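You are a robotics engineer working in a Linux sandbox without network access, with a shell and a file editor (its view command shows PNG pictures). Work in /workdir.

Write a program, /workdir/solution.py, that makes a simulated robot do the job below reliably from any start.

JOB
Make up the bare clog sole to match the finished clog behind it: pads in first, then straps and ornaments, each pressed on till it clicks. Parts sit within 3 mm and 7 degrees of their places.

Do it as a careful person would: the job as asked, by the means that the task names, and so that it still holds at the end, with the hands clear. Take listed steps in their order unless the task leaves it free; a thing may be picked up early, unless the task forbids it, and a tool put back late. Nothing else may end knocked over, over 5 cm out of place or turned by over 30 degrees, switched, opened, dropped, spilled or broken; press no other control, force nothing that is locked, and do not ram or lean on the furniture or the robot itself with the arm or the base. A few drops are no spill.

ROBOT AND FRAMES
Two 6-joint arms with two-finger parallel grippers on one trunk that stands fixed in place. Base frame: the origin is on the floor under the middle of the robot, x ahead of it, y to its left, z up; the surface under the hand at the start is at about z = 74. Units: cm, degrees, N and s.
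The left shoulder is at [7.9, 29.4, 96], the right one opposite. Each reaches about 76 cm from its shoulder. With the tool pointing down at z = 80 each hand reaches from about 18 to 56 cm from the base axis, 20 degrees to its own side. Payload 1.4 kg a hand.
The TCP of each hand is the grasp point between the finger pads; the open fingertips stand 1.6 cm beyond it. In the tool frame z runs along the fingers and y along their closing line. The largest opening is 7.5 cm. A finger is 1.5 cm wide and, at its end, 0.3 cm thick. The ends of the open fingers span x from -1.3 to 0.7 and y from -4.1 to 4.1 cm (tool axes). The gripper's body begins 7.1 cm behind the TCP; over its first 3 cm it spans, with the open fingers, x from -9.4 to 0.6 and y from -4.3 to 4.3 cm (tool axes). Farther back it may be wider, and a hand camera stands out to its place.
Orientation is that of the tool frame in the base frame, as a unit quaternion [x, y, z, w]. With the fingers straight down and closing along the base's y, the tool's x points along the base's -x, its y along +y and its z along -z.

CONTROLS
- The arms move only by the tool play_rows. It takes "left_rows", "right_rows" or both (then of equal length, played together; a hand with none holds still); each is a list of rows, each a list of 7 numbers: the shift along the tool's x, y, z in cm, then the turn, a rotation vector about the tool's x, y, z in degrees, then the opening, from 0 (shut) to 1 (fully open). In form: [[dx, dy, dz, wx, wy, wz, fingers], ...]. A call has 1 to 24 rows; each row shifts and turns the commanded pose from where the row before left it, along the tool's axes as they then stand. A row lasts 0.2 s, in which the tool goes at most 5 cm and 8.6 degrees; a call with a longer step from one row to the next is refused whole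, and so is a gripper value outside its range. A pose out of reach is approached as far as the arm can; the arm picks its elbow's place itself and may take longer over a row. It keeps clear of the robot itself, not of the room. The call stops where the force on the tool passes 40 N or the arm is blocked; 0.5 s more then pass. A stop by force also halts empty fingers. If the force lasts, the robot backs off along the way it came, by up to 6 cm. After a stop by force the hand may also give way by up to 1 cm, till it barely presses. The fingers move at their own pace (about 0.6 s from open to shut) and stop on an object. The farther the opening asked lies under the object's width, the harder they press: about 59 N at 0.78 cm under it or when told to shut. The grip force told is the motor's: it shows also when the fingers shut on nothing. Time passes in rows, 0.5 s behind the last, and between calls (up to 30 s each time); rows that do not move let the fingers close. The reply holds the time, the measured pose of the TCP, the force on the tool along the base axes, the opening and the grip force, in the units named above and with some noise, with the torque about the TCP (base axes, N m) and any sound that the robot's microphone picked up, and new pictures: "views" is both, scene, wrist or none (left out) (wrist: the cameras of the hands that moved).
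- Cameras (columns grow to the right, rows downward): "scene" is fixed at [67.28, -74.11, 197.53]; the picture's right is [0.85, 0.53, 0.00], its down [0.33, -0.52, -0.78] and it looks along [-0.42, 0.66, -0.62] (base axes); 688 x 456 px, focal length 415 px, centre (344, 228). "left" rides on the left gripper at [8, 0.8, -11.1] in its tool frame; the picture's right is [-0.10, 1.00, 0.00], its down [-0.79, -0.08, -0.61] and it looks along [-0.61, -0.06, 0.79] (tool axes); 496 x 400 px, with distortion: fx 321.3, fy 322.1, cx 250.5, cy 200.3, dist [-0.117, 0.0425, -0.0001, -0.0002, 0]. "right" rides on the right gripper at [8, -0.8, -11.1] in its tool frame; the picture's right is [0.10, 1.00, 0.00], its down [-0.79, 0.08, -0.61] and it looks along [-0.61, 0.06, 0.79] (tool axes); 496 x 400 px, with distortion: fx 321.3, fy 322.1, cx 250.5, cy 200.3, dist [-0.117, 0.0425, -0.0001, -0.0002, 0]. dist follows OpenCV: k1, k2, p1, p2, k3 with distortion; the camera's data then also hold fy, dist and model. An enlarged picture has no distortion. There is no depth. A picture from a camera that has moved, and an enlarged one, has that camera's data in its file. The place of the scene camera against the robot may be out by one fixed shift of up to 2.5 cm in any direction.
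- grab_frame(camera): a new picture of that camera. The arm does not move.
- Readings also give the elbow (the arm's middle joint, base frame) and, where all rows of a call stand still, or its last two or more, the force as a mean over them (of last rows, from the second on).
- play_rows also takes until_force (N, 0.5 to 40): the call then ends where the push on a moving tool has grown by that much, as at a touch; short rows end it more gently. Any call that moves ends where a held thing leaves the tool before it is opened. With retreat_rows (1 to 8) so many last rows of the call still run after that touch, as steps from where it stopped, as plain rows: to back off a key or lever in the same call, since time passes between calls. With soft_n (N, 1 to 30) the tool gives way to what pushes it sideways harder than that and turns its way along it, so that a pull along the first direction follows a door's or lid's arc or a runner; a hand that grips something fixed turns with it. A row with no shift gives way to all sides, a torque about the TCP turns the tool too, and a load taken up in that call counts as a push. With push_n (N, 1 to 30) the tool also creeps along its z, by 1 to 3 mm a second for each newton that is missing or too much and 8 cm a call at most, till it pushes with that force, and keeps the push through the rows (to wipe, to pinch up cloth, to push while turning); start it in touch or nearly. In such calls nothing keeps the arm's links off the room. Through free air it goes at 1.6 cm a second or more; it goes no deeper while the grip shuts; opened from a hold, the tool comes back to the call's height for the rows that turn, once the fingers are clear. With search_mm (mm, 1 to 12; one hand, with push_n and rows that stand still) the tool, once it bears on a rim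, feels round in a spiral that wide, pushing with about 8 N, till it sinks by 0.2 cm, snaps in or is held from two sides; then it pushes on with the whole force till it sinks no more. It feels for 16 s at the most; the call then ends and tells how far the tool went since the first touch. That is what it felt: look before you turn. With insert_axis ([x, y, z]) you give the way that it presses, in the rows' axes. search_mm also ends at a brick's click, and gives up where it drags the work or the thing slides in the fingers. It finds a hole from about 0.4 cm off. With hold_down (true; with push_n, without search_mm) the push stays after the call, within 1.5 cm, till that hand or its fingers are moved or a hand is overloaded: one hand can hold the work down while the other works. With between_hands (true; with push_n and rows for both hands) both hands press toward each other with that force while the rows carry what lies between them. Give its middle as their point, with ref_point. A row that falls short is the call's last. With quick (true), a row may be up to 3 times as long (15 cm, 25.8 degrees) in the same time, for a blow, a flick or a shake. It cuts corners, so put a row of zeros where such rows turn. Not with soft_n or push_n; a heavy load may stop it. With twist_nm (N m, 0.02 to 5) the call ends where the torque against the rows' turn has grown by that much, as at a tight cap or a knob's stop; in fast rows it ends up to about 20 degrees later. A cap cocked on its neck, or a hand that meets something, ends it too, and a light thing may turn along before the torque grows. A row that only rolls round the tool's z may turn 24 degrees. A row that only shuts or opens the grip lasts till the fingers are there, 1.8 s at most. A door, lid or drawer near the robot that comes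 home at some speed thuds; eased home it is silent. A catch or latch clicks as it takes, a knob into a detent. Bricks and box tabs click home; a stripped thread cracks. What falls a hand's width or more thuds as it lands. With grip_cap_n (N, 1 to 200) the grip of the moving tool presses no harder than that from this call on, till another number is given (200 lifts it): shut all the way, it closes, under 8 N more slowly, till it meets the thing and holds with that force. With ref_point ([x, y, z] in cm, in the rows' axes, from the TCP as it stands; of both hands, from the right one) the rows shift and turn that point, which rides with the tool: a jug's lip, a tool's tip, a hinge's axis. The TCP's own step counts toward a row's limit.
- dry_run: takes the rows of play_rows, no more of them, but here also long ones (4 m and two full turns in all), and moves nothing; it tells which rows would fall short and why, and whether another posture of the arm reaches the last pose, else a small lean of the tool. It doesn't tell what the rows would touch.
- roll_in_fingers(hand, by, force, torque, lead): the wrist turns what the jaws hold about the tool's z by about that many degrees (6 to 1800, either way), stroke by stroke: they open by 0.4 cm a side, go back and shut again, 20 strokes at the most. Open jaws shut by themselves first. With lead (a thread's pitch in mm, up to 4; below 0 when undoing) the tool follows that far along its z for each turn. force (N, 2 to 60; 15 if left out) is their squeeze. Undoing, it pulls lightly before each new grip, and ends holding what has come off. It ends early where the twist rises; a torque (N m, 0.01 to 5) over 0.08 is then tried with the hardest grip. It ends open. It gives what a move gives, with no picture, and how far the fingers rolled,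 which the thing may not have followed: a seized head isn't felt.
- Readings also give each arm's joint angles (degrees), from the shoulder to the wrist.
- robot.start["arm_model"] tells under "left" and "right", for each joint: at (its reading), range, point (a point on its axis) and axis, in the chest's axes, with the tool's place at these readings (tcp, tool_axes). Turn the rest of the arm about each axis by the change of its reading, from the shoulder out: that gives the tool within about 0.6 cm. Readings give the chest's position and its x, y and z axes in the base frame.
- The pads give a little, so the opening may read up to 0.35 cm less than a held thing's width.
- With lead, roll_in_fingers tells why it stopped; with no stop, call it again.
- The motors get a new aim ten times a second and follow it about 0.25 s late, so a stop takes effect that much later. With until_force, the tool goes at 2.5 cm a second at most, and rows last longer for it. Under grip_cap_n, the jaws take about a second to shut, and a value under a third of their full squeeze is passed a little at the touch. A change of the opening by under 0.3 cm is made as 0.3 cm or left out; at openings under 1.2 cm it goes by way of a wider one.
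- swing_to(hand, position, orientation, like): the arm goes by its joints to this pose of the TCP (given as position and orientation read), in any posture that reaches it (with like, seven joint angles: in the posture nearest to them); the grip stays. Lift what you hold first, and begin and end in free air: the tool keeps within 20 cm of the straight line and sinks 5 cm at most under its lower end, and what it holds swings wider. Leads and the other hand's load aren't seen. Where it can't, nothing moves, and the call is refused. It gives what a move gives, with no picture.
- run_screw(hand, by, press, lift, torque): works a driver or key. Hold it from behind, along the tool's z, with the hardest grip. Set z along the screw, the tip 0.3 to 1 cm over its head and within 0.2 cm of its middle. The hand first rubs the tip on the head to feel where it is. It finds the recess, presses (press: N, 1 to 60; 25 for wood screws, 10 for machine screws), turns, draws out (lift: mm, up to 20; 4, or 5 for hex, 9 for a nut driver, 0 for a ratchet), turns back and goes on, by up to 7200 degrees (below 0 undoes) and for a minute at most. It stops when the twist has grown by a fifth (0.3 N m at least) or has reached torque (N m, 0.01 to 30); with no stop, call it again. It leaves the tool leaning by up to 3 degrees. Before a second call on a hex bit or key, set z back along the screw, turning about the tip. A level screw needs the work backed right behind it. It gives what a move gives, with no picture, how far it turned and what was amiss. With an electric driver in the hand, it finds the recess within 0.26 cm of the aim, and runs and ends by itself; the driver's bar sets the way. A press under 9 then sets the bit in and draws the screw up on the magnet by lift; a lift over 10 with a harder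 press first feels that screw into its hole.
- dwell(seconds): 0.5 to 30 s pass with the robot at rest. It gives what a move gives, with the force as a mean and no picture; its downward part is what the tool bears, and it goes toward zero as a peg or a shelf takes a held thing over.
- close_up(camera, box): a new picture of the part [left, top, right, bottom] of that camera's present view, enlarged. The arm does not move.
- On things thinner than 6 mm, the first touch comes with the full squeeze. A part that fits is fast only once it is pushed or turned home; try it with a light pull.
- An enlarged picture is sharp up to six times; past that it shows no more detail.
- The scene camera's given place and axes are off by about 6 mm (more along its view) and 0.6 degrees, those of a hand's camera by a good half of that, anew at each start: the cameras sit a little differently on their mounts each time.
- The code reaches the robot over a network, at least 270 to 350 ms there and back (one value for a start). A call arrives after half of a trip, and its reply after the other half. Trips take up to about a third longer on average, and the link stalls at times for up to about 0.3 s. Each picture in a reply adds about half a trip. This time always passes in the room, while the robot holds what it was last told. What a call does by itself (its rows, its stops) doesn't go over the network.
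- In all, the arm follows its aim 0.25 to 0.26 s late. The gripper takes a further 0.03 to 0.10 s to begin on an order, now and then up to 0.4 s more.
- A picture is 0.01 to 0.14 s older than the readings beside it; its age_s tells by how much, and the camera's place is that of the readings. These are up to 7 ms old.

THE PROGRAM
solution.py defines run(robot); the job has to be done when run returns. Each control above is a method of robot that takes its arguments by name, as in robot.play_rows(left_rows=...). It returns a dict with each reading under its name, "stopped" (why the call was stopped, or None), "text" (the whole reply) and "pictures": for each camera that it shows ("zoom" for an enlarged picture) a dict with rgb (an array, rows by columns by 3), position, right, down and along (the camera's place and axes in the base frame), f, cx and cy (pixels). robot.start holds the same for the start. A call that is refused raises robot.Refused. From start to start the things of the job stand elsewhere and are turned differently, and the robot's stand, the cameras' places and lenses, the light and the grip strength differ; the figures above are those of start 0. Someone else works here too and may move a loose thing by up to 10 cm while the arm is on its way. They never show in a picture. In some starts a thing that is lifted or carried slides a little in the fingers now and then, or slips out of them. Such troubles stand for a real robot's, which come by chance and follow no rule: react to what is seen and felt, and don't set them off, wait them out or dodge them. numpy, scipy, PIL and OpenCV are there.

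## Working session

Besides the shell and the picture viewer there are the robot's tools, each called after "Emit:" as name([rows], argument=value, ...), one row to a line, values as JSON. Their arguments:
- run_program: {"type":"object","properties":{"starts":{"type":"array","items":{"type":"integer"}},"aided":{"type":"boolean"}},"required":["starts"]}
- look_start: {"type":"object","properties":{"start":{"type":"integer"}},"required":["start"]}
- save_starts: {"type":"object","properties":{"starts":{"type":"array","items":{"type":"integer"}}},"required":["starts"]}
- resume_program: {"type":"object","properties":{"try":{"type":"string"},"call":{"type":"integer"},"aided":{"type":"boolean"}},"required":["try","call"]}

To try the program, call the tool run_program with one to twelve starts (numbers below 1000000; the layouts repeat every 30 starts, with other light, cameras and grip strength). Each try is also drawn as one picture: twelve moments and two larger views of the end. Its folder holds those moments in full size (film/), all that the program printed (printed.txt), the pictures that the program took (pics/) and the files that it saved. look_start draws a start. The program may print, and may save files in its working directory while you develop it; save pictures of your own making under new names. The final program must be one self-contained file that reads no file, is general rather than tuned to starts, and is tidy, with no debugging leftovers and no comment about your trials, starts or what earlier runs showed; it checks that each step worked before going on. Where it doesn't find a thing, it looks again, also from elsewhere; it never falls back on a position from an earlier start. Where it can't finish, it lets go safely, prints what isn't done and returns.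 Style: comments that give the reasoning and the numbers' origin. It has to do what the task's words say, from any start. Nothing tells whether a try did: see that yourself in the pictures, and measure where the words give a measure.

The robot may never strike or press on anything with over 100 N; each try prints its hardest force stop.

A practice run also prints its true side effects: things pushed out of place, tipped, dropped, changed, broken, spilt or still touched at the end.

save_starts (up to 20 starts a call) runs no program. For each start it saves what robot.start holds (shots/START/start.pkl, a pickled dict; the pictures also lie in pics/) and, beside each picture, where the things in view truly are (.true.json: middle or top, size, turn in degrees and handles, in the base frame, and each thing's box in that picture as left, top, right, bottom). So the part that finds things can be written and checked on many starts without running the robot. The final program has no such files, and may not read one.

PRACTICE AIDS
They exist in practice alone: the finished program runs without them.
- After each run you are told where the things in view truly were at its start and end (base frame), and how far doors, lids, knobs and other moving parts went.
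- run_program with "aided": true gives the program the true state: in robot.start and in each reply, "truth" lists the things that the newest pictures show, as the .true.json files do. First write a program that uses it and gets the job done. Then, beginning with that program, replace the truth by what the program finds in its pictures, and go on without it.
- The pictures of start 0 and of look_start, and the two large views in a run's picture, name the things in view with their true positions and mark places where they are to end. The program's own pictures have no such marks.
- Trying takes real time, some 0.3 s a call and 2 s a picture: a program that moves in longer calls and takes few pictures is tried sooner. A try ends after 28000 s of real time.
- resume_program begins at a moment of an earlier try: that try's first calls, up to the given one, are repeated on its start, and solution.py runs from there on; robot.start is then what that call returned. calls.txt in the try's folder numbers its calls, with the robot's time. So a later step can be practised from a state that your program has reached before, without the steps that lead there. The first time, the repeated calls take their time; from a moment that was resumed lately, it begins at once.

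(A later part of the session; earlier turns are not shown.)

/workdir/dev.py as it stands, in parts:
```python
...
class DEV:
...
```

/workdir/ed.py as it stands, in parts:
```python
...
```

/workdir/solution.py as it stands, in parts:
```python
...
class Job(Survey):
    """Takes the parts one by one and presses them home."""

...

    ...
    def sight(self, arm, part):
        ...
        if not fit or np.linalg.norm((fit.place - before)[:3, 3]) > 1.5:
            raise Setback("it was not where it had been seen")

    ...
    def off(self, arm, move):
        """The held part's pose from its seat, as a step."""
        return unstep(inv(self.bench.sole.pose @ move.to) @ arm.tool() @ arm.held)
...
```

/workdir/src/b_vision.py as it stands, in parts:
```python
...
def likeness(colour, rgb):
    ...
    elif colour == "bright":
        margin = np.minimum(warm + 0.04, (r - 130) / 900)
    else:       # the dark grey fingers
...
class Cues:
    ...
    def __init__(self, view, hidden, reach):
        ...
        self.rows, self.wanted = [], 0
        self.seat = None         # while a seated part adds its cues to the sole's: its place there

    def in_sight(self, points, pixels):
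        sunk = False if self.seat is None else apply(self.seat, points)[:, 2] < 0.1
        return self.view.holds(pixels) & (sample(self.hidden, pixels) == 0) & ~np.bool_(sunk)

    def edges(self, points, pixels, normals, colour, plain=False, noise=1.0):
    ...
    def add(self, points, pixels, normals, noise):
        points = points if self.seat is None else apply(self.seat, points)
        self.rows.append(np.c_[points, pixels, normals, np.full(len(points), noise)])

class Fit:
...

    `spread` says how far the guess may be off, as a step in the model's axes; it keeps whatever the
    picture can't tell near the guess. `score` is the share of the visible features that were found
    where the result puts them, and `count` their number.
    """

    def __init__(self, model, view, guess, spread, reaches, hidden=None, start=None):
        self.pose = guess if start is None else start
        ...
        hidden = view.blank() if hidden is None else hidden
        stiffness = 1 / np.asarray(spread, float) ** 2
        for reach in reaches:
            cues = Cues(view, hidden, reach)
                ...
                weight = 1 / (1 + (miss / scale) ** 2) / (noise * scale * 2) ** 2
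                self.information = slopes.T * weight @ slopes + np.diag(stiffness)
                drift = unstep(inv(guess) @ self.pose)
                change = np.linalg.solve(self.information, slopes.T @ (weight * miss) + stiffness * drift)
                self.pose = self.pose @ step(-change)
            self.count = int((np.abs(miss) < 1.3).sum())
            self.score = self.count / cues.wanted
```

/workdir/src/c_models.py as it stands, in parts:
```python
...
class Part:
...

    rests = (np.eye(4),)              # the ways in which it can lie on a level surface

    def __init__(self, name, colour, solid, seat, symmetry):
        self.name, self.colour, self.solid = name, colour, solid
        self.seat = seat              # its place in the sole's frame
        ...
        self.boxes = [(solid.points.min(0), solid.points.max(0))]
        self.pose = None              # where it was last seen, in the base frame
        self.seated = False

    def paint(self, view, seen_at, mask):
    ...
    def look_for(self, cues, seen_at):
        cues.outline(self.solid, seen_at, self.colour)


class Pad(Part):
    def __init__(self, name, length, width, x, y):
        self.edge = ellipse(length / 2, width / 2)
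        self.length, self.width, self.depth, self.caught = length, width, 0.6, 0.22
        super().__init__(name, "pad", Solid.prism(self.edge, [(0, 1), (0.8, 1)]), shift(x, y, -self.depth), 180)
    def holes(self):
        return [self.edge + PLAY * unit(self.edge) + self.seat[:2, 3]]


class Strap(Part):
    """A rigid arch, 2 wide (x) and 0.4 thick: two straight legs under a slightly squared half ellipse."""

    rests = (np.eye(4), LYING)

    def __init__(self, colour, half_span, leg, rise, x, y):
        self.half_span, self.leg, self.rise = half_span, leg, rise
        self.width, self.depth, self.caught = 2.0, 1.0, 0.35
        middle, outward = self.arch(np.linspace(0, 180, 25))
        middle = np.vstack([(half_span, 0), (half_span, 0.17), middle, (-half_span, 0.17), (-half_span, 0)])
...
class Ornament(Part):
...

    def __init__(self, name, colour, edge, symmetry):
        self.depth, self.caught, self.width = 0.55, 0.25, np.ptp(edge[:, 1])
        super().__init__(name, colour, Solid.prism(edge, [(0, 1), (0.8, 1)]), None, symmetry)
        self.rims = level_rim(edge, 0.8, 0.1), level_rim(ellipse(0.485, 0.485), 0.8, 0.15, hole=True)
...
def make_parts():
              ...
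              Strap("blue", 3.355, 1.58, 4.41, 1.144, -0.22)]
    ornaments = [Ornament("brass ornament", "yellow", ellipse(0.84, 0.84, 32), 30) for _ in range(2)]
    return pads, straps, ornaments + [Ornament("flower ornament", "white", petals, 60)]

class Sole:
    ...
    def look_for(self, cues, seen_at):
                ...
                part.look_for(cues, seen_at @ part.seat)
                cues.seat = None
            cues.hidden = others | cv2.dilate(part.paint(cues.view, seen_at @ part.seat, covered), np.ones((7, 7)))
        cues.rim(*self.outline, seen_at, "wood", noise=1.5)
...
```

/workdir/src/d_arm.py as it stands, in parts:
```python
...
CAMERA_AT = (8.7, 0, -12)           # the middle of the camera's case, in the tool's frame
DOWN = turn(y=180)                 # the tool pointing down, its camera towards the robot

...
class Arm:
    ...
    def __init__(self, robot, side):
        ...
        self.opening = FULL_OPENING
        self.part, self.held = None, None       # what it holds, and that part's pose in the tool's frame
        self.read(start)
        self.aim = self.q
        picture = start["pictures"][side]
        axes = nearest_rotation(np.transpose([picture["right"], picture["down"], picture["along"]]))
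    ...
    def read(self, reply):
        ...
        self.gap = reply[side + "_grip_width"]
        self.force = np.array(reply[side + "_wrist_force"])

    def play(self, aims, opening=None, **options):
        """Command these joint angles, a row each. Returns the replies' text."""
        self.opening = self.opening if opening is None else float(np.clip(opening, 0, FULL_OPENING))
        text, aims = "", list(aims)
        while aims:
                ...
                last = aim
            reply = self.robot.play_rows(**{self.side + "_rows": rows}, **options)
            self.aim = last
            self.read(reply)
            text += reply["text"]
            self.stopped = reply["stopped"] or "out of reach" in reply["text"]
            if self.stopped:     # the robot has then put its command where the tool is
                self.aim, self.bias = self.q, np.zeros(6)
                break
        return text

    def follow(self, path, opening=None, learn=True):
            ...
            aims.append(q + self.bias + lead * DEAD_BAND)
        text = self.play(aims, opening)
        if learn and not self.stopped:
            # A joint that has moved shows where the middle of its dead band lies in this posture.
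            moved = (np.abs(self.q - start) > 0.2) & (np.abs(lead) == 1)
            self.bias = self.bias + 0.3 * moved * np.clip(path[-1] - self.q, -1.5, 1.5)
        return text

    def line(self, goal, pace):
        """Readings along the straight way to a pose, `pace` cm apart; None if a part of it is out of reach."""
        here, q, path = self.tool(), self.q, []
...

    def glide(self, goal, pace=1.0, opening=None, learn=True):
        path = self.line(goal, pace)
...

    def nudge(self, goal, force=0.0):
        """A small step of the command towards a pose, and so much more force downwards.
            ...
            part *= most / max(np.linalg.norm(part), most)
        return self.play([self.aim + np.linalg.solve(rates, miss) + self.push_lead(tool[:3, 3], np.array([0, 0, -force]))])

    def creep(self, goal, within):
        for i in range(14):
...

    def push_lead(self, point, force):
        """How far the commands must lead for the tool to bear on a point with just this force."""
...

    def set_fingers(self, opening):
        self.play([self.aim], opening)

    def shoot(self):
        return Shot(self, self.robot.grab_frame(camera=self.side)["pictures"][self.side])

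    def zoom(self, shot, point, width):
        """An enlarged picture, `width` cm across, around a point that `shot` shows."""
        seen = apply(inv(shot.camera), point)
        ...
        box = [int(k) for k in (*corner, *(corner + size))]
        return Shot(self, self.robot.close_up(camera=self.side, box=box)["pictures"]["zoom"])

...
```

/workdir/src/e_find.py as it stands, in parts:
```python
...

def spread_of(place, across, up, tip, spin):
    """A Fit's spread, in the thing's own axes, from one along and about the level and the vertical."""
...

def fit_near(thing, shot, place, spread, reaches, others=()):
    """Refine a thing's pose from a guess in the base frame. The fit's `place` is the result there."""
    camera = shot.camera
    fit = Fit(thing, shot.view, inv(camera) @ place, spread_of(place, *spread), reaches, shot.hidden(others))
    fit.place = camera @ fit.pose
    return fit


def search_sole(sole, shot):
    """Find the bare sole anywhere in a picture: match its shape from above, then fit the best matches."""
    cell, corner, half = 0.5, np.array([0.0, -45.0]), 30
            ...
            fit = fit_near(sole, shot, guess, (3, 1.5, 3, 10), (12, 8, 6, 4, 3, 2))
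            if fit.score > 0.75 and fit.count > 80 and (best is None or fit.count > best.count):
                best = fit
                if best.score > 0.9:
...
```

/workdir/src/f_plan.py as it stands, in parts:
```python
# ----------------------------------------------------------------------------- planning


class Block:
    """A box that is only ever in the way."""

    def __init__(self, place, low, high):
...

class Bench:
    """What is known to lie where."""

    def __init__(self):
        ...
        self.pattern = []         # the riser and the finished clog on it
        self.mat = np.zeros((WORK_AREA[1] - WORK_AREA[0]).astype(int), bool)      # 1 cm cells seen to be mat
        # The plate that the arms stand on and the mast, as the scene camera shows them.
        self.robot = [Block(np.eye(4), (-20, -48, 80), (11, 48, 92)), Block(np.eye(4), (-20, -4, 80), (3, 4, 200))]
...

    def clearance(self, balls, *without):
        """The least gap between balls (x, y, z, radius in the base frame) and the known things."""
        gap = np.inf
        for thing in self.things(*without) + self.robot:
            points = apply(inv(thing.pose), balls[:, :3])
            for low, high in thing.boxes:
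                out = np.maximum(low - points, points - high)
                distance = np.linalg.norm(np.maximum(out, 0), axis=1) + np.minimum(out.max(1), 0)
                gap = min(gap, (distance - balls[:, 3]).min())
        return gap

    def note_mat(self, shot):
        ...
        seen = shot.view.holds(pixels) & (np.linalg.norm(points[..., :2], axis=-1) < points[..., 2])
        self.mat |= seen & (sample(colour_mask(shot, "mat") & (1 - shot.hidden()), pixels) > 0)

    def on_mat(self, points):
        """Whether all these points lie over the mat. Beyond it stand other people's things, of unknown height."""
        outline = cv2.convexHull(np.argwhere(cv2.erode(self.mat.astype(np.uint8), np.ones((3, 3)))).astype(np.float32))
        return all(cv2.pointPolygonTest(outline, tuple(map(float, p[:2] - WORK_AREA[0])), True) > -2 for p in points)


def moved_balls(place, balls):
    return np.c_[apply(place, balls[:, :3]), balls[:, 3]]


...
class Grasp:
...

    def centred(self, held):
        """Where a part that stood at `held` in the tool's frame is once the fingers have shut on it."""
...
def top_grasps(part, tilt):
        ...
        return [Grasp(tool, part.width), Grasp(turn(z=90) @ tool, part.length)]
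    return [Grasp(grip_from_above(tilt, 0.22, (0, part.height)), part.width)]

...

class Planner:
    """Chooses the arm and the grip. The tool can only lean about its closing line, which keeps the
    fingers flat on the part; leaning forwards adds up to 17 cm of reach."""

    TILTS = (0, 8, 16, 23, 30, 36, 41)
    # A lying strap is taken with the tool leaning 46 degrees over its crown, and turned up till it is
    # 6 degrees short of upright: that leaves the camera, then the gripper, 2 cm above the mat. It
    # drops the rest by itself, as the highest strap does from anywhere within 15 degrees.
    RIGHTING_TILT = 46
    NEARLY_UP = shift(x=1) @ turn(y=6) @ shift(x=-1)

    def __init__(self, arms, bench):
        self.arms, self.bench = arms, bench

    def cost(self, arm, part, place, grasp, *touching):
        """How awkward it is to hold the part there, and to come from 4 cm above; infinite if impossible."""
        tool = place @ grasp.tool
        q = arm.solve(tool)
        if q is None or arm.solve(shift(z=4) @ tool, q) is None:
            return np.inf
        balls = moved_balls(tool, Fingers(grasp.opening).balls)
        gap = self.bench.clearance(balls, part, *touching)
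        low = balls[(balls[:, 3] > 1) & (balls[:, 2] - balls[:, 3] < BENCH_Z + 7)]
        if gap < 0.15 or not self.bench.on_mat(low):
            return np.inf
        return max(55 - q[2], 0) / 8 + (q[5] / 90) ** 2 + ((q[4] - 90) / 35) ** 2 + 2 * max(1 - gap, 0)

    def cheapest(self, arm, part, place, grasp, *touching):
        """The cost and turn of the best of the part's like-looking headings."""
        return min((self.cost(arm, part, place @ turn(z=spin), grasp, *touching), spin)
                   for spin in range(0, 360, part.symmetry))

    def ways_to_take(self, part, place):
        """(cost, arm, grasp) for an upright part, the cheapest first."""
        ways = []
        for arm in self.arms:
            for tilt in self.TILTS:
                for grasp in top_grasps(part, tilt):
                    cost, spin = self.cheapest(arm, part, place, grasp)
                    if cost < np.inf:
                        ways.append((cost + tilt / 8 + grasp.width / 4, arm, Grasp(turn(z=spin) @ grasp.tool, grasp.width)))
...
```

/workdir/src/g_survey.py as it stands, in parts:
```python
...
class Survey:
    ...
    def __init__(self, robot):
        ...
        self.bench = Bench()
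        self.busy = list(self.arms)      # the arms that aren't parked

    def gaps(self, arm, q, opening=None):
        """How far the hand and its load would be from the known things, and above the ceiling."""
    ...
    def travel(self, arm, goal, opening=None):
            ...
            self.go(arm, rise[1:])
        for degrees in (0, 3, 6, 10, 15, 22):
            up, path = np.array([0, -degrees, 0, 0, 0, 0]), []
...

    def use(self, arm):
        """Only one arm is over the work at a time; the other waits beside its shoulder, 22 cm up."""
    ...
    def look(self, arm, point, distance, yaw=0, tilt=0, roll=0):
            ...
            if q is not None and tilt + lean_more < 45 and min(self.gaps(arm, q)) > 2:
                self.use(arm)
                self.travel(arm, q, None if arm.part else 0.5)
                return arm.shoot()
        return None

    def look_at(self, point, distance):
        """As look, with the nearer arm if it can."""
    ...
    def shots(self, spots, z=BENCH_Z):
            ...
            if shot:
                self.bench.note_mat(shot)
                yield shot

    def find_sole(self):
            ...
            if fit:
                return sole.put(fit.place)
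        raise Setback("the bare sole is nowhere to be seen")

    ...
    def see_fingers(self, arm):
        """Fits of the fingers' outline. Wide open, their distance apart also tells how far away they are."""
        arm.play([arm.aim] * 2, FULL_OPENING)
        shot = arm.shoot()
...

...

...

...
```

View /workdir/v/a.png

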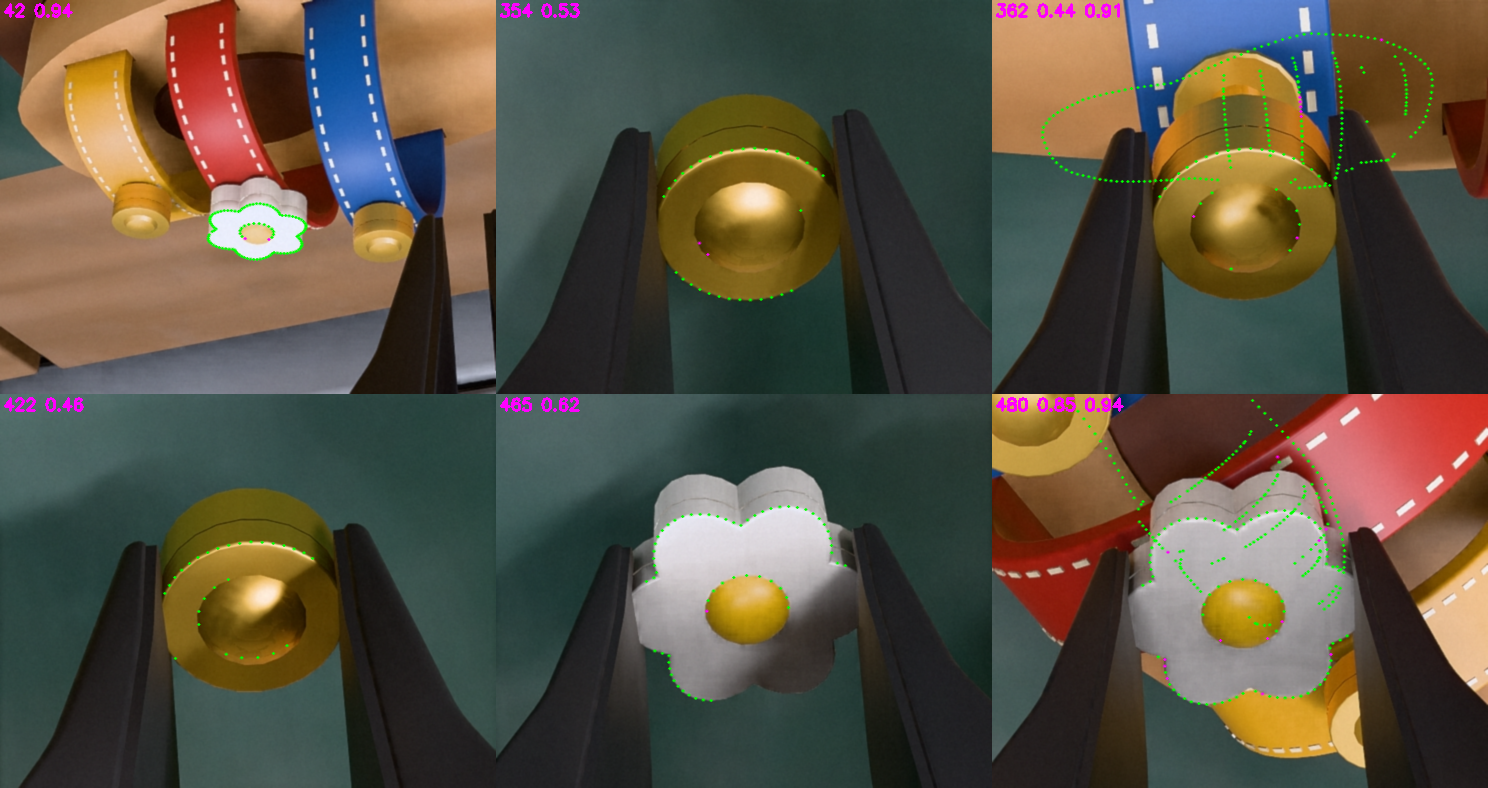

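```bash
cd /workdir && cat > t32.py <<'E'
from replay import *
import io,contextlib
with contextlib.redirect_stdout(io.StringIO()): replay('018_start1')
F=[f for f in DEV.fits if isinstance(f[1],Ornament) and f[2].view.focal[0]>500]
pickle.dump([(n,t.name,s.view.rgb.astype(np.uint8),s.view.focal,s.view.centre,f.pose,h,s.camera) for n,t,s,f,h in F],open('orn.pkl','wb'))
E
python3 t32.py; cat > t33.py <<'E'
from lib import *
D=pickle.load(open('orn.pkl','rb')); O={o.name:o for o in make_parts()[2]}
_l=likeness
def likeness(c,rgb):
    if c!='warm': return _l(c,rgb)
    r,g,b=np.moveaxis(rgb,-1,0); return 1/(1+np.exp(np.clip(-50*((r-g)/(r+g+b+30)+.04),-30,30)))
def v0(s,c,M):
    for rim in s.rims: c.rim(*rim,M,'bright')
def v1(s,c,M):
    for rim in s.rims: c.rim(*rim,M,'warm',plain=False)
def v2(s,c,M):
    v1(s,c,M); c.outline(s.solid,M,'warm',noise=1.5)
rng=np.random.default_rng(0); ims=[]; seen=set()
for n,nm,rgb,f,c,P,h,cam in D:
    if n in seen: continue
    seen.add(n)
    v=View(dict(rgb=rgb,f=f[0],fy=f[1],cx=c[0],cy=c[1])); s='%d %s'%(n,nm[:3])
    for fn in (v0,v1,v2):
        Ornament.look_for=fn; R=[Fit(O[nm],v,P,(.3,.3,.15,2,2,10),(20,12,8,5,3,2),h,start=P@step(rng.normal(size=6)*(.07,.07,.05,1,1,2))) for _ in range(6)]
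        X=np.array([unstep(inv(P)@r.pose) for r in R]); s+=' | %.2f %s sd %.2f'%(np.mean([r.score for r in R]),np.median(X,0)[:3].round(2),X[:,:3].std(0).max())
    print(s)
    if n in (48,354,362,422,465,480): ims.append(overlay(v,O[nm],R[0].pose,h))
cv2.imwrite('v/a.png',mont(ims,3,.8))
E
python3 t33.py
```

```text
42 flo | 0.31 [-0.06 -0.27 -0.11] sd 0.02 | 0.11 [ 0.05 -0.3  -0.08] sd 0.06 | 0.09 [ 0.04 -0.28 -0.08] sd 0.09
47 bra | 1.00 [0.   0.01 0.03] sd 0.00 | 0.32 [-0.    0.43 -0.07] sd 0.11 | 0.25 [-0.    0.29 -0.05] sd 0.14
48 flo | 1.00 [0.   0.02 0.02] sd 0.00 | 0.15 [ 0.06  0.37 -0.12] sd 0.01 | 0.11 [ 0.07  0.14 -0.  ] sd 0.02
51 bra | 1.00 [-0.02 -0.    0.06] sd 0.00 | 0.24 [-0.15  0.11 -0.01] sd 0.18 | 0.21 [-0.22 -0.01 -0.06] sd 0.07
332 bra | 1.00 [-0.01 -0.    0.01] sd 0.00 | 0.41 [-0.12  0.23 -0.18] sd 0.01 | 0.30 [-0.02  0.05  0.03] sd 0.12
335 bra | 0.77 [-0.01  0.01  0.02] sd 0.00 | 0.63 [-0.03  0.04  0.06] sd 0.01 | 0.61 [-0.05  0.08  0.11] sd 0.00
354 bra | 0.52 [-0.   -0.01 -0.01] sd 0.00 | 0.75 [ 0.02 -0.05 -0.07] sd 0.00 | 0.59 [ 0.02 -0.04 -0.06] sd 0.01
362 bra | 0.52 [ 0.01 -0.01 -0.1 ] sd 0.00 | 0.51 [-0.02  0.03  0.03] sd 0.00 | 0.71 [-0.1   0.18  0.25] sd 0.00
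369 bra | 0.45 [-0.   -0.03 -0.09] sd 0.01 | 0.54 [-0.01  0.02  0.02] sd 0.01 | 0.56 [-0.05  0.09  0.12] sd 0.06
376 bra | 0.48 [-0.02 -0.01 -0.02] sd 0.00 | 0.46 [-0.01  0.02  0.01] sd 0.02 | 0.73 [-0.1   0.18  0.26] sd 0.00
383 bra | 0.50 [-0.02 -0.01 -0.03] sd 0.00 | 0.48 [-0.01  0.02  0.01] sd 0.00 | 0.75 [-0.1   0.18  0.25] sd 0.00
404 bra | 0.96 [-0.01 -0.    0.01] sd 0.00 | 0.31 [-0.21  0.12 -0.11] sd 0.06 | 0.23 [-0.23  0.13 -0.15] sd 0.15
407 bra | 0.88 [ 0.   -0.   -0.01] sd 0.00 | 0.32 [-0.02  0.04 -0.03] sd 0.10 | 0.56 [-0.1   0.06  0.19] sd 0.00
422 bra | 0.47 [ 0.02 -0.02 -0.03] sd 0.00 | 0.60 [-0.01  0.03  0.1 ] sd 0.01 | 0.58 [-0.11  0.09  0.23] sd 0.03
430 bra | 0.74 [0.01 0.03 0.07] sd 0.00 | 0.61 [0.02 0.02 0.06] sd 0.00 | 0.52 [0.06 0.01 0.01] sd 0.01
437 bra | 0.77 [0.02 0.03 0.03] sd 0.00 | 0.35 [0.02 0.02 0.03] sd 0.09 | 0.39 [0.03 0.02 0.02] sd 0.02
453 flo | 1.00 [-0.01  0.01  0.02] sd 0.00 | 0.19 [-0.1   0.26 -0.05] sd 0.00 | 0.11 [-0.09  0.28 -0.03] sd 0.10
456 flo | 0.98 [ 0. -0. -0.] sd 0.00 | 0.21 [-0.14  0.36 -0.09] sd 0.01 | 0.11 [-0.04  0.12 -0.07] sd 0.10
465 flo | 0.62 [ 0.   -0.   -0.01] sd 0.00 | 0.27 [-0.03  0.03  0.03] sd 0.04 | 0.29 [-0.05  0.05  0.06] sd 0.02
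473 flo | 0.83 [ 0.01 -0.03 -0.04] sd 0.00 | 0.01 [-0.02  0.09  0.01] sd 0.06 | 0.06 [-0.04  0.15  0.01] sd 0.08
480 flo | 0.83 [ 0.01 -0.02 -0.03] sd 0.00 | 0.04 [-0.07  0.09  0.02] sd 0.13 | 0.12 [-0.11  0.18  0.01] sd 0.08
```

```bash
cd /workdir && python3 - <<'E'
s=open('t33.py').read()
s=s.replace("    if c!='warm': return _l(c,rgb)","    if c=='any': return np.full(rgb.shape[:-1],.7)\n    if c!='warm': return _l(c,rgb)")
s=s.replace("c.rim(*rim,M,'warm',plain=False)","c.rim(*rim,M,'warm')")
s=s.replace("v1(s,c,M); c.outline(s.solid,M,'warm',noise=1.5)","[c.rim(*rim,M,'any',plain=False) for rim in s.rims]; c.outline(s.solid,M,'any',noise=1.5)")
open('t33.py','w').write(s)
E
python3 t33.py
```

```text
42 flo | 0.31 [-0.06 -0.27 -0.11] sd 0.02 | 0.01 [-0.03 -0.12 -0.04] sd 0.08 | 0.09 [ 0.04 -0.28 -0.08] sd 0.09
47 bra | 1.00 [0.   0.01 0.03] sd 0.00 | 0.19 [ 0.01  0.16 -0.02] sd 0.00 | 0.25 [-0.    0.29 -0.05] sd 0.14
48 flo | 1.00 [0.   0.02 0.02] sd 0.00 | 0.18 [ 0.04  0.38 -0.12] sd 0.01 | 0.11 [ 0.07  0.14 -0.  ] sd 0.02
51 bra | 1.00 [-0.02 -0.    0.06] sd 0.00 | 0.21 [-0.23 -0.02 -0.03] sd 0.00 | 0.21 [-0.22 -0.01 -0.06] sd 0.07
332 bra | 1.00 [-0.01 -0.    0.01] sd 0.00 | 0.25 [-0.13  0.24 -0.07] sd 0.06 | 0.30 [-0.02  0.05  0.03] sd 0.12
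335 bra | 0.77 [-0.01  0.01  0.02] sd 0.00 | 0.51 [-0.01  0.01  0.02] sd 0.00 | 0.61 [-0.05  0.08  0.11] sd 0.00
354 bra | 0.52 [-0.   -0.01 -0.01] sd 0.00 | 0.49 [-0.02  0.03  0.05] sd 0.01 | 0.59 [ 0.02 -0.04 -0.06] sd 0.01
362 bra | 0.52 [ 0.01 -0.01 -0.1 ] sd 0.00 | 0.23 [-0.03  0.    0.01] sd 0.04 | 0.71 [-0.1   0.18  0.25] sd 0.00
369 bra | 0.45 [-0.   -0.03 -0.09] sd 0.01 | 0.38 [-0.03  0.01  0.04] sd 0.00 | 0.56 [-0.05  0.09  0.12] sd 0.06
376 bra | 0.48 [-0.02 -0.01 -0.02] sd 0.00 | 0.29 [-0.02  0.04  0.03] sd 0.04 | 0.73 [-0.1   0.18  0.26] sd 0.00
383 bra | 0.50 [-0.02 -0.01 -0.03] sd 0.00 | 0.31 [-0.01  0.02  0.03] sd 0.03 | 0.75 [-0.1   0.18  0.25] sd 0.00
404 bra | 0.96 [-0.01 -0.    0.01] sd 0.00 | 0.19 [-0.09  0.05 -0.  ] sd 0.00 | 0.23 [-0.23  0.13 -0.15] sd 0.15
407 bra | 0.88 [ 0.   -0.   -0.01] sd 0.00 | 0.34 [ 0.   -0.   -0.01] sd 0.07 | 0.56 [-0.1   0.06  0.19] sd 0.00
422 bra | 0.47 [ 0.02 -0.02 -0.03] sd 0.00 | 0.32 [ 0.04 -0.03 -0.06] sd 0.01 | 0.58 [-0.11  0.09  0.23] sd 0.03
430 bra | 0.74 [0.01 0.03 0.07] sd 0.00 | 0.58 [-0.01  0.04  0.1 ] sd 0.01 | 0.52 [0.06 0.01 0.01] sd 0.01
437 bra | 0.77 [0.02 0.03 0.03] sd 0.00 | 0.45 [0.   0.04 0.05] sd 0.01 | 0.39 [0.03 0.02 0.02] sd 0.02
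453 flo | 1.00 [-0.01  0.01  0.02] sd 0.00 | 0.19 [-0.1   0.25 -0.07] sd 0.00 | 0.11 [-0.09  0.28 -0.03] sd 0.10
456 flo | 0.98 [ 0. -0. -0.] sd 0.00 | 0.12 [-0.13  0.33 -0.07] sd 0.09 | 0.11 [-0.04  0.12 -0.07] sd 0.10
465 flo | 0.62 [ 0.   -0.   -0.01] sd 0.00 | 0.12 [-0.08 -0.01  0.01] sd 0.04 | 0.29 [-0.05  0.05  0.06] sd 0.02
473 flo | 0.83 [ 0.01 -0.03 -0.04] sd 0.00 | 0.00 [0.09 0.13 0.03] sd 0.06 | 0.06 [-0.04  0.15  0.01] sd 0.08
480 flo | 0.83 [ 0.01 -0.02 -0.03] sd 0.00 | 0.00 [0.04 0.08 0.03] sd 0.14 | 0.12 [-0.11  0.18  0.01] sd 0.08
```

```bash
cd /workdir && sed -i 's/^def v0(s,c,M):/import lib; lib.likeness=likeness\ndef v0(s,c,M):/' t33.py && python3 t33.py
```

```text
42 flo | 0.31 [-0.06 -0.27 -0.11] sd 0.02 | 0.31 [-0.04 -0.27 -0.09] sd 0.03 | 0.33 [-0.01 -0.22 -0.12] sd 0.04
47 bra | 1.00 [0.   0.01 0.03] sd 0.00 | 1.00 [0.   0.01 0.02] sd 0.00 | 0.81 [0.   0.02 0.05] sd 0.00
48 flo | 1.00 [0.   0.02 0.02] sd 0.00 | 1.00 [0.   0.02 0.02] sd 0.00 | 0.90 [0.01 0.05 0.07] sd 0.00
51 bra | 1.00 [-0.02 -0.    0.06] sd 0.00 | 1.00 [-0.02 -0.    0.06] sd 0.00 | 0.99 [-0.07 -0.01  0.16] sd 0.00
332 bra | 1.00 [-0.01 -0.    0.01] sd 0.00 | 1.00 [-0.01 -0.    0.01] sd 0.00 | 0.81 [-0.03  0.04  0.09] sd 0.00
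335 bra | 0.77 [-0.01  0.01  0.02] sd 0.00 | 0.77 [-0.01  0.01  0.02] sd 0.00 | 0.80 [-0.03  0.06  0.09] sd 0.00
354 bra | 0.52 [-0.   -0.01 -0.01] sd 0.00 | 0.67 [-0.01  0.03  0.04] sd 0.00 | 0.64 [-0.03  0.04  0.06] sd 0.02
362 bra | 0.52 [ 0.01 -0.01 -0.1 ] sd 0.00 | 0.52 [-0.04 -0.    0.01] sd 0.00 | 0.62 [-0.03  0.05  0.05] sd 0.00
369 bra | 0.45 [-0.   -0.03 -0.09] sd 0.01 | 0.54 [-0.03  0.01  0.03] sd 0.00 | 0.61 [-0.04  0.06  0.08] sd 0.02
376 bra | 0.48 [-0.02 -0.01 -0.02] sd 0.00 | 0.60 [-0.02  0.03  0.05] sd 0.00 | 0.65 [-0.06  0.11  0.15] sd 0.01
383 bra | 0.50 [-0.02 -0.01 -0.03] sd 0.00 | 0.61 [-0.02  0.03  0.05] sd 0.00 | 0.68 [-0.07  0.14  0.18] sd 0.02
404 bra | 0.96 [-0.01 -0.    0.01] sd 0.00 | 0.96 [-0.01 -0.    0.01] sd 0.00 | 0.96 [-0.05  0.03  0.11] sd 0.00
407 bra | 0.88 [ 0.   -0.   -0.01] sd 0.00 | 0.87 [ 0.   -0.   -0.01] sd 0.00 | 0.88 [-0.06  0.03  0.09] sd 0.00
422 bra | 0.47 [ 0.02 -0.02 -0.03] sd 0.00 | 0.47 [ 0.02 -0.02 -0.03] sd 0.00 | 0.68 [-0.12  0.09  0.23] sd 0.02
430 bra | 0.74 [0.01 0.03 0.07] sd 0.00 | 0.77 [0.01 0.03 0.07] sd 0.01 | 0.69 [-0.11  0.1   0.23] sd 0.01
437 bra | 0.77 [0.02 0.03 0.03] sd 0.00 | 0.78 [0.02 0.03 0.03] sd 0.00 | 0.69 [-0.1   0.1   0.19] sd 0.01
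453 flo | 1.00 [-0.01  0.01  0.02] sd 0.00 | 1.00 [-0.01  0.01  0.02] sd 0.00 | 0.99 [-0.02  0.03  0.06] sd 0.00
456 flo | 0.98 [ 0. -0. -0.] sd 0.00 | 0.98 [ 0. -0. -0.] sd 0.00 | 0.95 [-0.01  0.02  0.03] sd 0.00
465 flo | 0.62 [ 0.   -0.   -0.01] sd 0.00 | 0.69 [-0.   -0.01 -0.01] sd 0.00 | 0.72 [-0.01  0.   -0.01] sd 0.00
473 flo | 0.83 [ 0.01 -0.03 -0.04] sd 0.00 | 0.83 [ 0.01 -0.03 -0.04] sd 0.00 | 0.74 [-0.   -0.   -0.01] sd 0.00
480 flo | 0.83 [ 0.01 -0.02 -0.03] sd 0.00 | 0.83 [ 0.01 -0.02 -0.03] sd 0.00 | 0.73 [-0.02  0.03  0.04] sd 0.00
```

```bash
cd /workdir && grep -l "would meet" runs/*/log.txt; python3 - <<'E'
from replay import *
for run in ('017_start16','016_start3','015_start3','013_start2','013_start5','012_start2','012_start5'):
  try: R=pickle.load(open(f'runs/{run}/replies.pkl','rb'))
  except: continue
  class Rb: start=dec(R[0][2])
  for i,(n,kw,r) in enumerate(R):
    if 'would meet' in r.get('text',''):
        side='left' if 'left_rows' in kw else 'right'; a=Arm(Rb,side); q0=np.array(R[i-1][2].get(side+'_joint angles',R[i-2][2].get(side+'_joint angles',R[i-3][2].get(side+'_joint angles'))))[JOINTS]
        print(run,i,side,r['text'].split('\n')[0][:40],[l for l in r['text'].split('\n') if 'would meet' in l][0][55:], r['stopped'])
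        T=a.chain(q0)[0]; q=q0
        for k,row in enumerate(kw[side+'_rows']):
            T=T@step(row[:6]); a.allows=lambda *x:True; q=a.solve(T,q); tool,pts,_=a.links(q); up=unit(pts[2]-pts[1]); cam=apply(tool,CAMERA_AT); c=cam-pts[1]
            print('  ',k+1,q.round(),'tcp',T[:3,3].round(),'cam',cam.round(),'d_upper %.1f'%np.linalg.norm(c-up*np.clip(c@up,-6,26)))
        print('   end',np.array(r[side+'_joint angles'])[JOINTS])
E
```

```text
runs/013_start2/log.txt
runs/017_start16/log.txt
017_start16 131 left time_s: 207.1 n: row 5 (row 5: the arm would meet the robot's body; short by 0.4 cm and 6.0 degrees) None
   1 [  4. -34. 135.  69.  88. -26.] tcp [18. 31. 95.] cam [  9.  35. 105.] d_upper 7.9
   2 [  1. -32. 135.  68.  87. -22.] tcp [19. 30. 94.] cam [  9.  35. 105.] d_upper 7.1
   3 [ -2. -30. 136.  67.  85. -17.] tcp [19. 30. 94.] cam [  9.  34. 104.] d_upper 6.2
   4 [ -3. -29. 136.  67.  85. -15.] tcp [19. 30. 93.] cam [  9.  33. 104.] d_upper 5.8
   5 [ -6. -27. 136.  66.  83. -11.] tcp [19. 30. 93.] cam [  9.  32. 104.] d_upper 5.2
   6 [ -7. -26. 136.  66.  82.  -9.] tcp [19. 30. 93.] cam [  9.  32. 104.] d_upper 5.0
   7 [-10. -24. 136.  65.  81.  -4.] tcp [19. 30. 92.] cam [ 10.  31. 104.] d_upper 4.8
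   8 [-12. -23. 136.  64.  80.  -2.] tcp [20. 30. 92.] cam [ 10.  31. 104.] d_upper 4.8
   9 [-15. -21. 136.  63.  78.   2.] tcp [20. 30. 92.] cam [ 11.  30. 103.] d_upper 5.1
   10 [-16. -20. 137.  63.  77.   4.] tcp [20. 30. 92.] cam [ 11.  29. 103.] d_upper 5.3
   11 [-19. -18. 137.  62.  76.   8.] tcp [20. 30. 91.] cam [ 12.  29. 103.] d_upper 6.1
   12 [-20. -17. 137.  62.  75.  10.] tcp [21. 30. 91.] cam [ 12.  29. 103.] d_upper 6.4
   13 [-23. -15. 137.  61.  73.  15.] tcp [21. 30. 91.] cam [ 13.  28. 103.] d_upper 7.3
   14 [-25. -14. 137.  60.  73.  17.] tcp [21. 30. 91.] cam [ 14.  28. 103.] d_upper 7.8
   15 [-28. -12. 137.  59.  71.  21.] tcp [22. 30. 90.] cam [ 15.  28. 103.] d_upper 8.8
   16 [-29. -11. 137.  59.  70.  23.] tcp [22. 31. 90.] cam [ 16.  28. 103.] d_upper 9.3
   17 [-32.  -9. 138.  58.  68.  28.] tcp [22. 31. 90.] cam [ 17.  28. 103.] d_upper 10.4
   18 [-33.  -8. 138.  57.  68.  30.] tcp [23. 31. 90.] cam [ 17.  28. 103.] d_upper 10.8
   19 [-33.  -8. 138.  57.  68.  30.] tcp [23. 31. 90.] cam [ 17.  28. 103.] d_upper 10.8
   end [ -3.6 -29.3 135.8  67.5  84.7 -15.3]
013_start2 114 left time_s: 150.8 n: row 9 (row 9: the arm would meet the robot's body; short by 0.6 cm and 1.0 degrees) None
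   1 [-18.  -4. 112.  73.  90. -16.] tcp [25. 38. 97.] cam [ 17.  37. 109.] d_upper 12.0
   2 [-12.  -6. 115.  72.  91. -13.] tcp [25. 35. 96.] cam [ 17.  35. 108.] d_upper 11.1
   3 [ -6.  -8. 118.  71.  91. -11.] tcp [24. 33. 96.] cam [ 16.  34. 108.] d_upper 10.2
   4 [  0. -10. 121.  71.  91.  -8.] tcp [24. 31. 95.] cam [ 15.  32. 107.] d_upper 9.2
   5 [  6. -13. 124.  70.  91.  -5.] tcp [22. 29. 95.] cam [ 14.  30. 107.] d_upper 8.3
   6 [ 12. -15. 127.  69.  91.  -3.] tcp [21. 27. 94.] cam [ 13.  29. 106.] d_upper 7.4
   7 [ 18. -17. 130.  68.  91.  -0.] tcp [20. 26. 93.] cam [ 12.  28. 105.] d_upper 6.5
   8 [ 24. -19. 133.  67.  92.   2.] tcp [18. 25. 93.] cam [ 10.  28. 105.] d_upper 5.6
   9 [ 30. -22. 136.  66.  92.   5.] tcp [17. 24. 92.] cam [  9.  27. 104.] d_upper 4.8
   10 [ 30. -22. 136.  66.  92.   5.] tcp [17. 24. 92.] cam [  9.  27. 104.] d_upper 4.8
   end [ 27.1 -21.1 134.4  67.5  90.4   2.7]
```

```bash
cd /workdir && python3 - <<'E'
from ed import edit
# ---- vision
edit('src/b_vision.py',
 ("margin = np.minimum(warm + 0.04, (r - 130) / 900)","margin = np.minimum(warm + 0.04, (r - 60) / 900)"),
 ("""        self.seat = None         # while a seated part adds its cues to the sole's: its place there
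""","""        self.seat = np.eye(4)    # while a seated part adds its cues to the sole's: its place there
        self.floor = -np.inf     # below this height a seated part is inside the sole
"""),
 ("""        sunk = False if self.seat is None else apply(self.seat, points)[:, 2] < 0.1
        return self.view.holds(pixels) & (sample(self.hidden, pixels) == 0) & ~np.bool_(sunk)
""","""        return self.view.holds(pixels) & (sample(self.hidden, pixels) == 0) & (points[:, 2] > self.floor)
"""),
 ("""        points = points if self.seat is None else apply(self.seat, points)
        self.rows.append(np.c_[points, pixels""","""        self.rows.append(np.c_[apply(self.seat, points), pixels"""),
 ("""    `spread` says how far the guess may be off, as a step in the model's axes; it keeps whatever the
    picture can't tell near the guess. `score` is the share of the visible features that were found
    where the result puts them, and `count` their number.
""","""    `spread` says how far the guess may be off, along and about `axes` (given in the camera's frame); it
    keeps whatever the picture can't tell near the guess. `score` is the share of the visible features
    that were found where the result puts them, and `count` their number.
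"""),
 ("def __init__(self, model, view, guess, spread, reaches, hidden=None, start=None):","def __init__(self, model, view, guess, axes, spread, reaches, hidden=None, start=None):"),
 ("        stiffness = 1 / np.asarray(spread, float) ** 2\n","        turned = np.kron(np.eye(2), guess[:3, :3].T @ axes[:3, :3]) / spread\n        stiffness = turned @ turned.T\n"),
 ("""                self.information = slopes.T * weight @ slopes + np.diag(stiffness)
                drift = unstep(inv(guess) @ self.pose)
                change = np.linalg.solve(self.information, slopes.T @ (weight * miss) + stiffness * drift)
""","""                drift = unstep(inv(guess) @ self.pose)
                change = np.linalg.solve(slopes.T * weight @ slopes + stiffness,
                                         slopes.T @ (weight * miss) + stiffness @ drift)
"""))
# ---- models
edit('src/c_models.py',
 ("""    rests = (np.eye(4),)              # the ways in which it can lie on a level surface
""","""    rests = (np.eye(4),)              # the ways in which it can lie on a level surface
    depth = 0.0                       # how far it goes in, from the first touch to its seat
    caught = 0.0                      # once it has sunk this far, it has found the hole
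"""),
 ("""        self.pose = None              # where it was last seen, in the base frame
        self.seated = False
""","""        self.pose = None              # where it is known to be, in the base frame
        self.last = None              # where it was before it went missing
        self.seated = False

    def lose(self, spot):
        self.pose, self.last, self.seated = None, spot[:2], False
"""),
 ("""        cues.outline(self.solid, seen_at, self.colour)


class Pad(Part):
""","""        cues.floor = self.depth + 0.1 if self.seated else -np.inf
        cues.outline(self.solid, seen_at, self.colour)


class Pad(Part):
    \"\"\"An oval 0.8 thick. In the finished clog it stands 0.2 to 0.3 proud of the sole.\"\"\"

    depth, caught = 0.6, 0.24

"""),
 ("self.length, self.width, self.depth, self.caught = length, width, 0.6, 0.22","self.length, self.width, self.rim = length, width, level_rim(self.edge, 0.8, 0.2)"),
 ("""        return [self.edge + PLAY * unit(self.edge) + self.seat[:2, 3]]
""","""        return [self.edge + PLAY * unit(self.edge) + self.seat[:2, 3]]

    def look_for(self, cues, seen_at):
        \"\"\"Besides the outline, the near edge of its top, which is lighter than its side.\"\"\"
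        super().look_for(cues, seen_at)
        points, outward = self.rim
        near = (unit(inv(seen_at)[:3, 3] - points) * outward).sum(1) > 0.25
        cues.rim(points[near], outward[near], seen_at, "pad")
"""),
 ("""    rests = (np.eye(4), LYING)
""","""    rests = (np.eye(4), LYING)
    width, depth, caught = 2.0, 1.0, 0.5
"""),
 ("        self.width, self.depth, self.caught = 2.0, 1.0, 0.35\n",""),
 ("""    def __init__(self, name, colour, edge, symmetry):
        self.depth, self.caught, self.width = 0.55, 0.25, np.ptp(edge[:, 1])
""","""    depth, caught = 0.5, 0.25

    def __init__(self, name, colour, edge, width, symmetry):
        self.width = width
"""),
 ('ellipse(0.84, 0.84, 32), 30)','ellipse(0.84, 0.84, 32), 1.7, 30)'),('petals, 60)','petals, 2.7, 60)'),
 ("                cues.seat = None\n","                cues.seat, cues.floor = np.eye(4), -np.inf\n"))
# ---- finding
edit('src/e_find.py',
 (('def spread_of(','def fit_near('),''),
 ('''    """Refine a thing's pose from a guess in the base frame. The fit's `place` is the result there."""
    camera = shot.camera
    fit = Fit(thing, shot.view, inv(camera) @ place, spread_of(place, *spread), reaches, shot.hidden(others))
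''','''    """Refine a thing's pose from a guess in the base frame. The fit's `place` is the result there.

    The spread is given along the level, along the vertical, about the level and about the vertical.
    """
    camera, spread = shot.camera, np.repeat(spread, (2, 1, 2, 1))
    fit = Fit(thing, shot.view, inv(camera) @ place, inv(camera), spread, reaches, shot.hidden(others))
'''),
 ('''            if fit.score > 0.75 and fit.count > 80 and (best is None or fit.count > best.count):
''','''            on_bench = fit.place[2, 3] < guess[2, 3] + 0.6 * RISER[2]      # and so not the finished clog
            if on_bench and fit.score > 0.75 and fit.count > (best.count if best else 80):
'''),
 ('"""Find the bare sole anywhere','"""Find the sole anywhere'))
# ---- arm
edit('src/d_arm.py',
 ("""        self.part, self.held = None, None       # what it holds, and that part's pose in the tool's frame
""","""        self.part, self.held = None, None       # what it holds, and that part's pose in the tool's frame
        self.grip_gap = 0.0                     # the fingers' gap when they had shut on it
        self.clicked = self.stopped = False
"""),
 ("""        self.force = np.array(reply[side + "_wrist_force"])
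""","""        self.load = reply[side + "_wrist_force"][2]        # how hard the tool bears down
        self.listen(reply)

    def listen(self, reply):
        self.clicked |= any(sound in str(reply.get("heard")) for sound in ("snap", "click"))
        return reply
"""),
 ('''a row each. Returns the replies' text."""''','''a row each."""'''),
 ("def play(self, aims, opening=None, **options):","def play(self, aims, opening=None):"),
 ('text, aims = "", list(aims)','aims = list(aims)'),
 ('"_rows": rows}, **options)','"_rows": rows})'),
 ('''            text += reply["text"]
''',''),
 ('''                self.aim, self.bias = self.q, np.zeros(6)
                break
        return text
''','''                self.aim, self.bias, aims = self.q, np.zeros(6), []
            if self.part and self.gap < 0.5 * self.grip_gap:
                self.part.lose(self.tool()[:3, 3])
                self.part = None
                raise Setback("it slipped out of the fingers")
'''),
 ("        text = self.play(aims, opening)\n","        self.play(aims, opening)\n"),
 ("np.clip(path[-1] - self.q, -1.5, 1.5)\n        return text\n","np.clip(path[-1] - self.q, -1.5, 1.5)\n"),
 (("    def glide(self","    def nudge("),'''    def glide(self, goal, pace=1.0):
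        path = self.line(goal, pace)
        if path is None:
            raise Setback("a straight move is out of reach")
        self.follow(path)

'''),
 ("        return self.play([self.aim + np.linalg.solve(rates, miss) + self.push_lead(tool[:3, 3], np.array([0, 0, -force]))])",
  "        self.play([self.aim + np.linalg.solve(rates, miss) + self.push_lead(tool[:3, 3], force * -UP)])"),
 (("    def creep(self","    def push_lead"),'''    def creep(self, goal):
        """Nudge till the tool is within a millimetre and a degree of a pose, or bears on something."""
        for _ in range(14):
            if np.abs(difference(goal, self.tool()) / (1, 1, 1, 10, 10, 10)).max() < 0.1 or self.load > 2 * TOUCH:
                break
            self.nudge(goal)

    def touch_down(self, farthest):
        """Go straight down till the tool bears on something; tells whether it did within so many cm."""
        start = self.tool()
        for _ in range(25):
            sunk = start[2, 3] - self.tool()[2, 3]
            if self.load > TOUCH or sunk > farthest:
                break
            self.nudge(shift(z=-sunk - 0.3) @ start)
        return self.load > TOUCH

    def press(self, point, hardest):
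        """Bear down on a point, 3 N harder at a time, till it clicks; then ease off.

        The robot gives up once its command leads by 14 cm or 22 degrees, which a leaning tool at full
        stretch reaches at 20 N. So the last of the force is given a little along the fingers, which
        loads the wrist less; at a quarter of the downward force it doesn't slide the sole.
        """
        base, along = self.aim, self.tool()[:3, 2] * (1, 1, 0)
        leads = [self.push_lead(point, 0.7 * max(force - 10, 0) * along - force * UP) for force in range(3, hardest + 1, 3)]
        eased = base - leads[0] * 0.7
        for lead in leads:
            if self.clicked:
                break
            self.play([base + lead] * 2)
            if self.stopped:
                return
        self.play([self.aim + (eased - self.aim) * share for share in (0.4, 0.7, 1, 1)])

'''),
 (("    def set_fingers(self","    def shoot"),'''    def set_fingers(self, opening):
        self.play([self.aim] * 4, opening)      # they take 0.6 s, and may start 0.4 s late

'''),
 ('Shot(self, self.robot.grab_frame(camera=self.side)["pictures"][self.side])','Shot(self, self.listen(self.robot.grab_frame(camera=self.side))["pictures"][self.side])'),
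 ('Shot(self, self.robot.close_up(camera=self.side, box=box)["pictures"]["zoom"])','Shot(self, self.listen(self.robot.close_up(camera=self.side, box=box))["pictures"]["zoom"])'),
 ("DOWN = turn(y=180) ","TOUCH = 3.0                        # in free air, friction alone reads as up to 2 N of downward force\nUP = np.array([0, 0, 1.0])\nDOWN = turn(y=180) "),
 ('''        """An enlarged picture, `width` cm across, around a point that `shot` shows."""''','''        """An enlarged picture, `width` cm across, around a point that `shot` shows."""'''))
# ---- bench and planner
edit('src/f_plan.py',
 ('''    def clearance(self, balls, *without):
        """The least gap between balls (x, y, z, radius in the base frame) and the known things."""
        gap = np.inf
        for thing in self.things(*without) + self.robot:
            points = apply(inv(thing.pose), balls[:, :3])
            for low, high in thing.boxes:
                out = np.maximum(low - points, points - high)
                distance = np.linalg.norm(np.maximum(out, 0), axis=1) + np.minimum(out.max(1), 0)
                gap = min(gap, (distance - balls[:, 3]).min())
        return gap
''','''    def loose(self):
        return [part for part in self.parts if not part.seated]

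    def clearance(self, balls, *without):
        return min(gap_between(thing, balls) for thing in self.things(*without) + self.robot)

    def in_front(self, thing, place, shot):
        """The known things that may hide some of a thing at this place from the camera."""
        ends, eye = apply(place, thing.solid.points[::5]), shot.camera[:3, 3]
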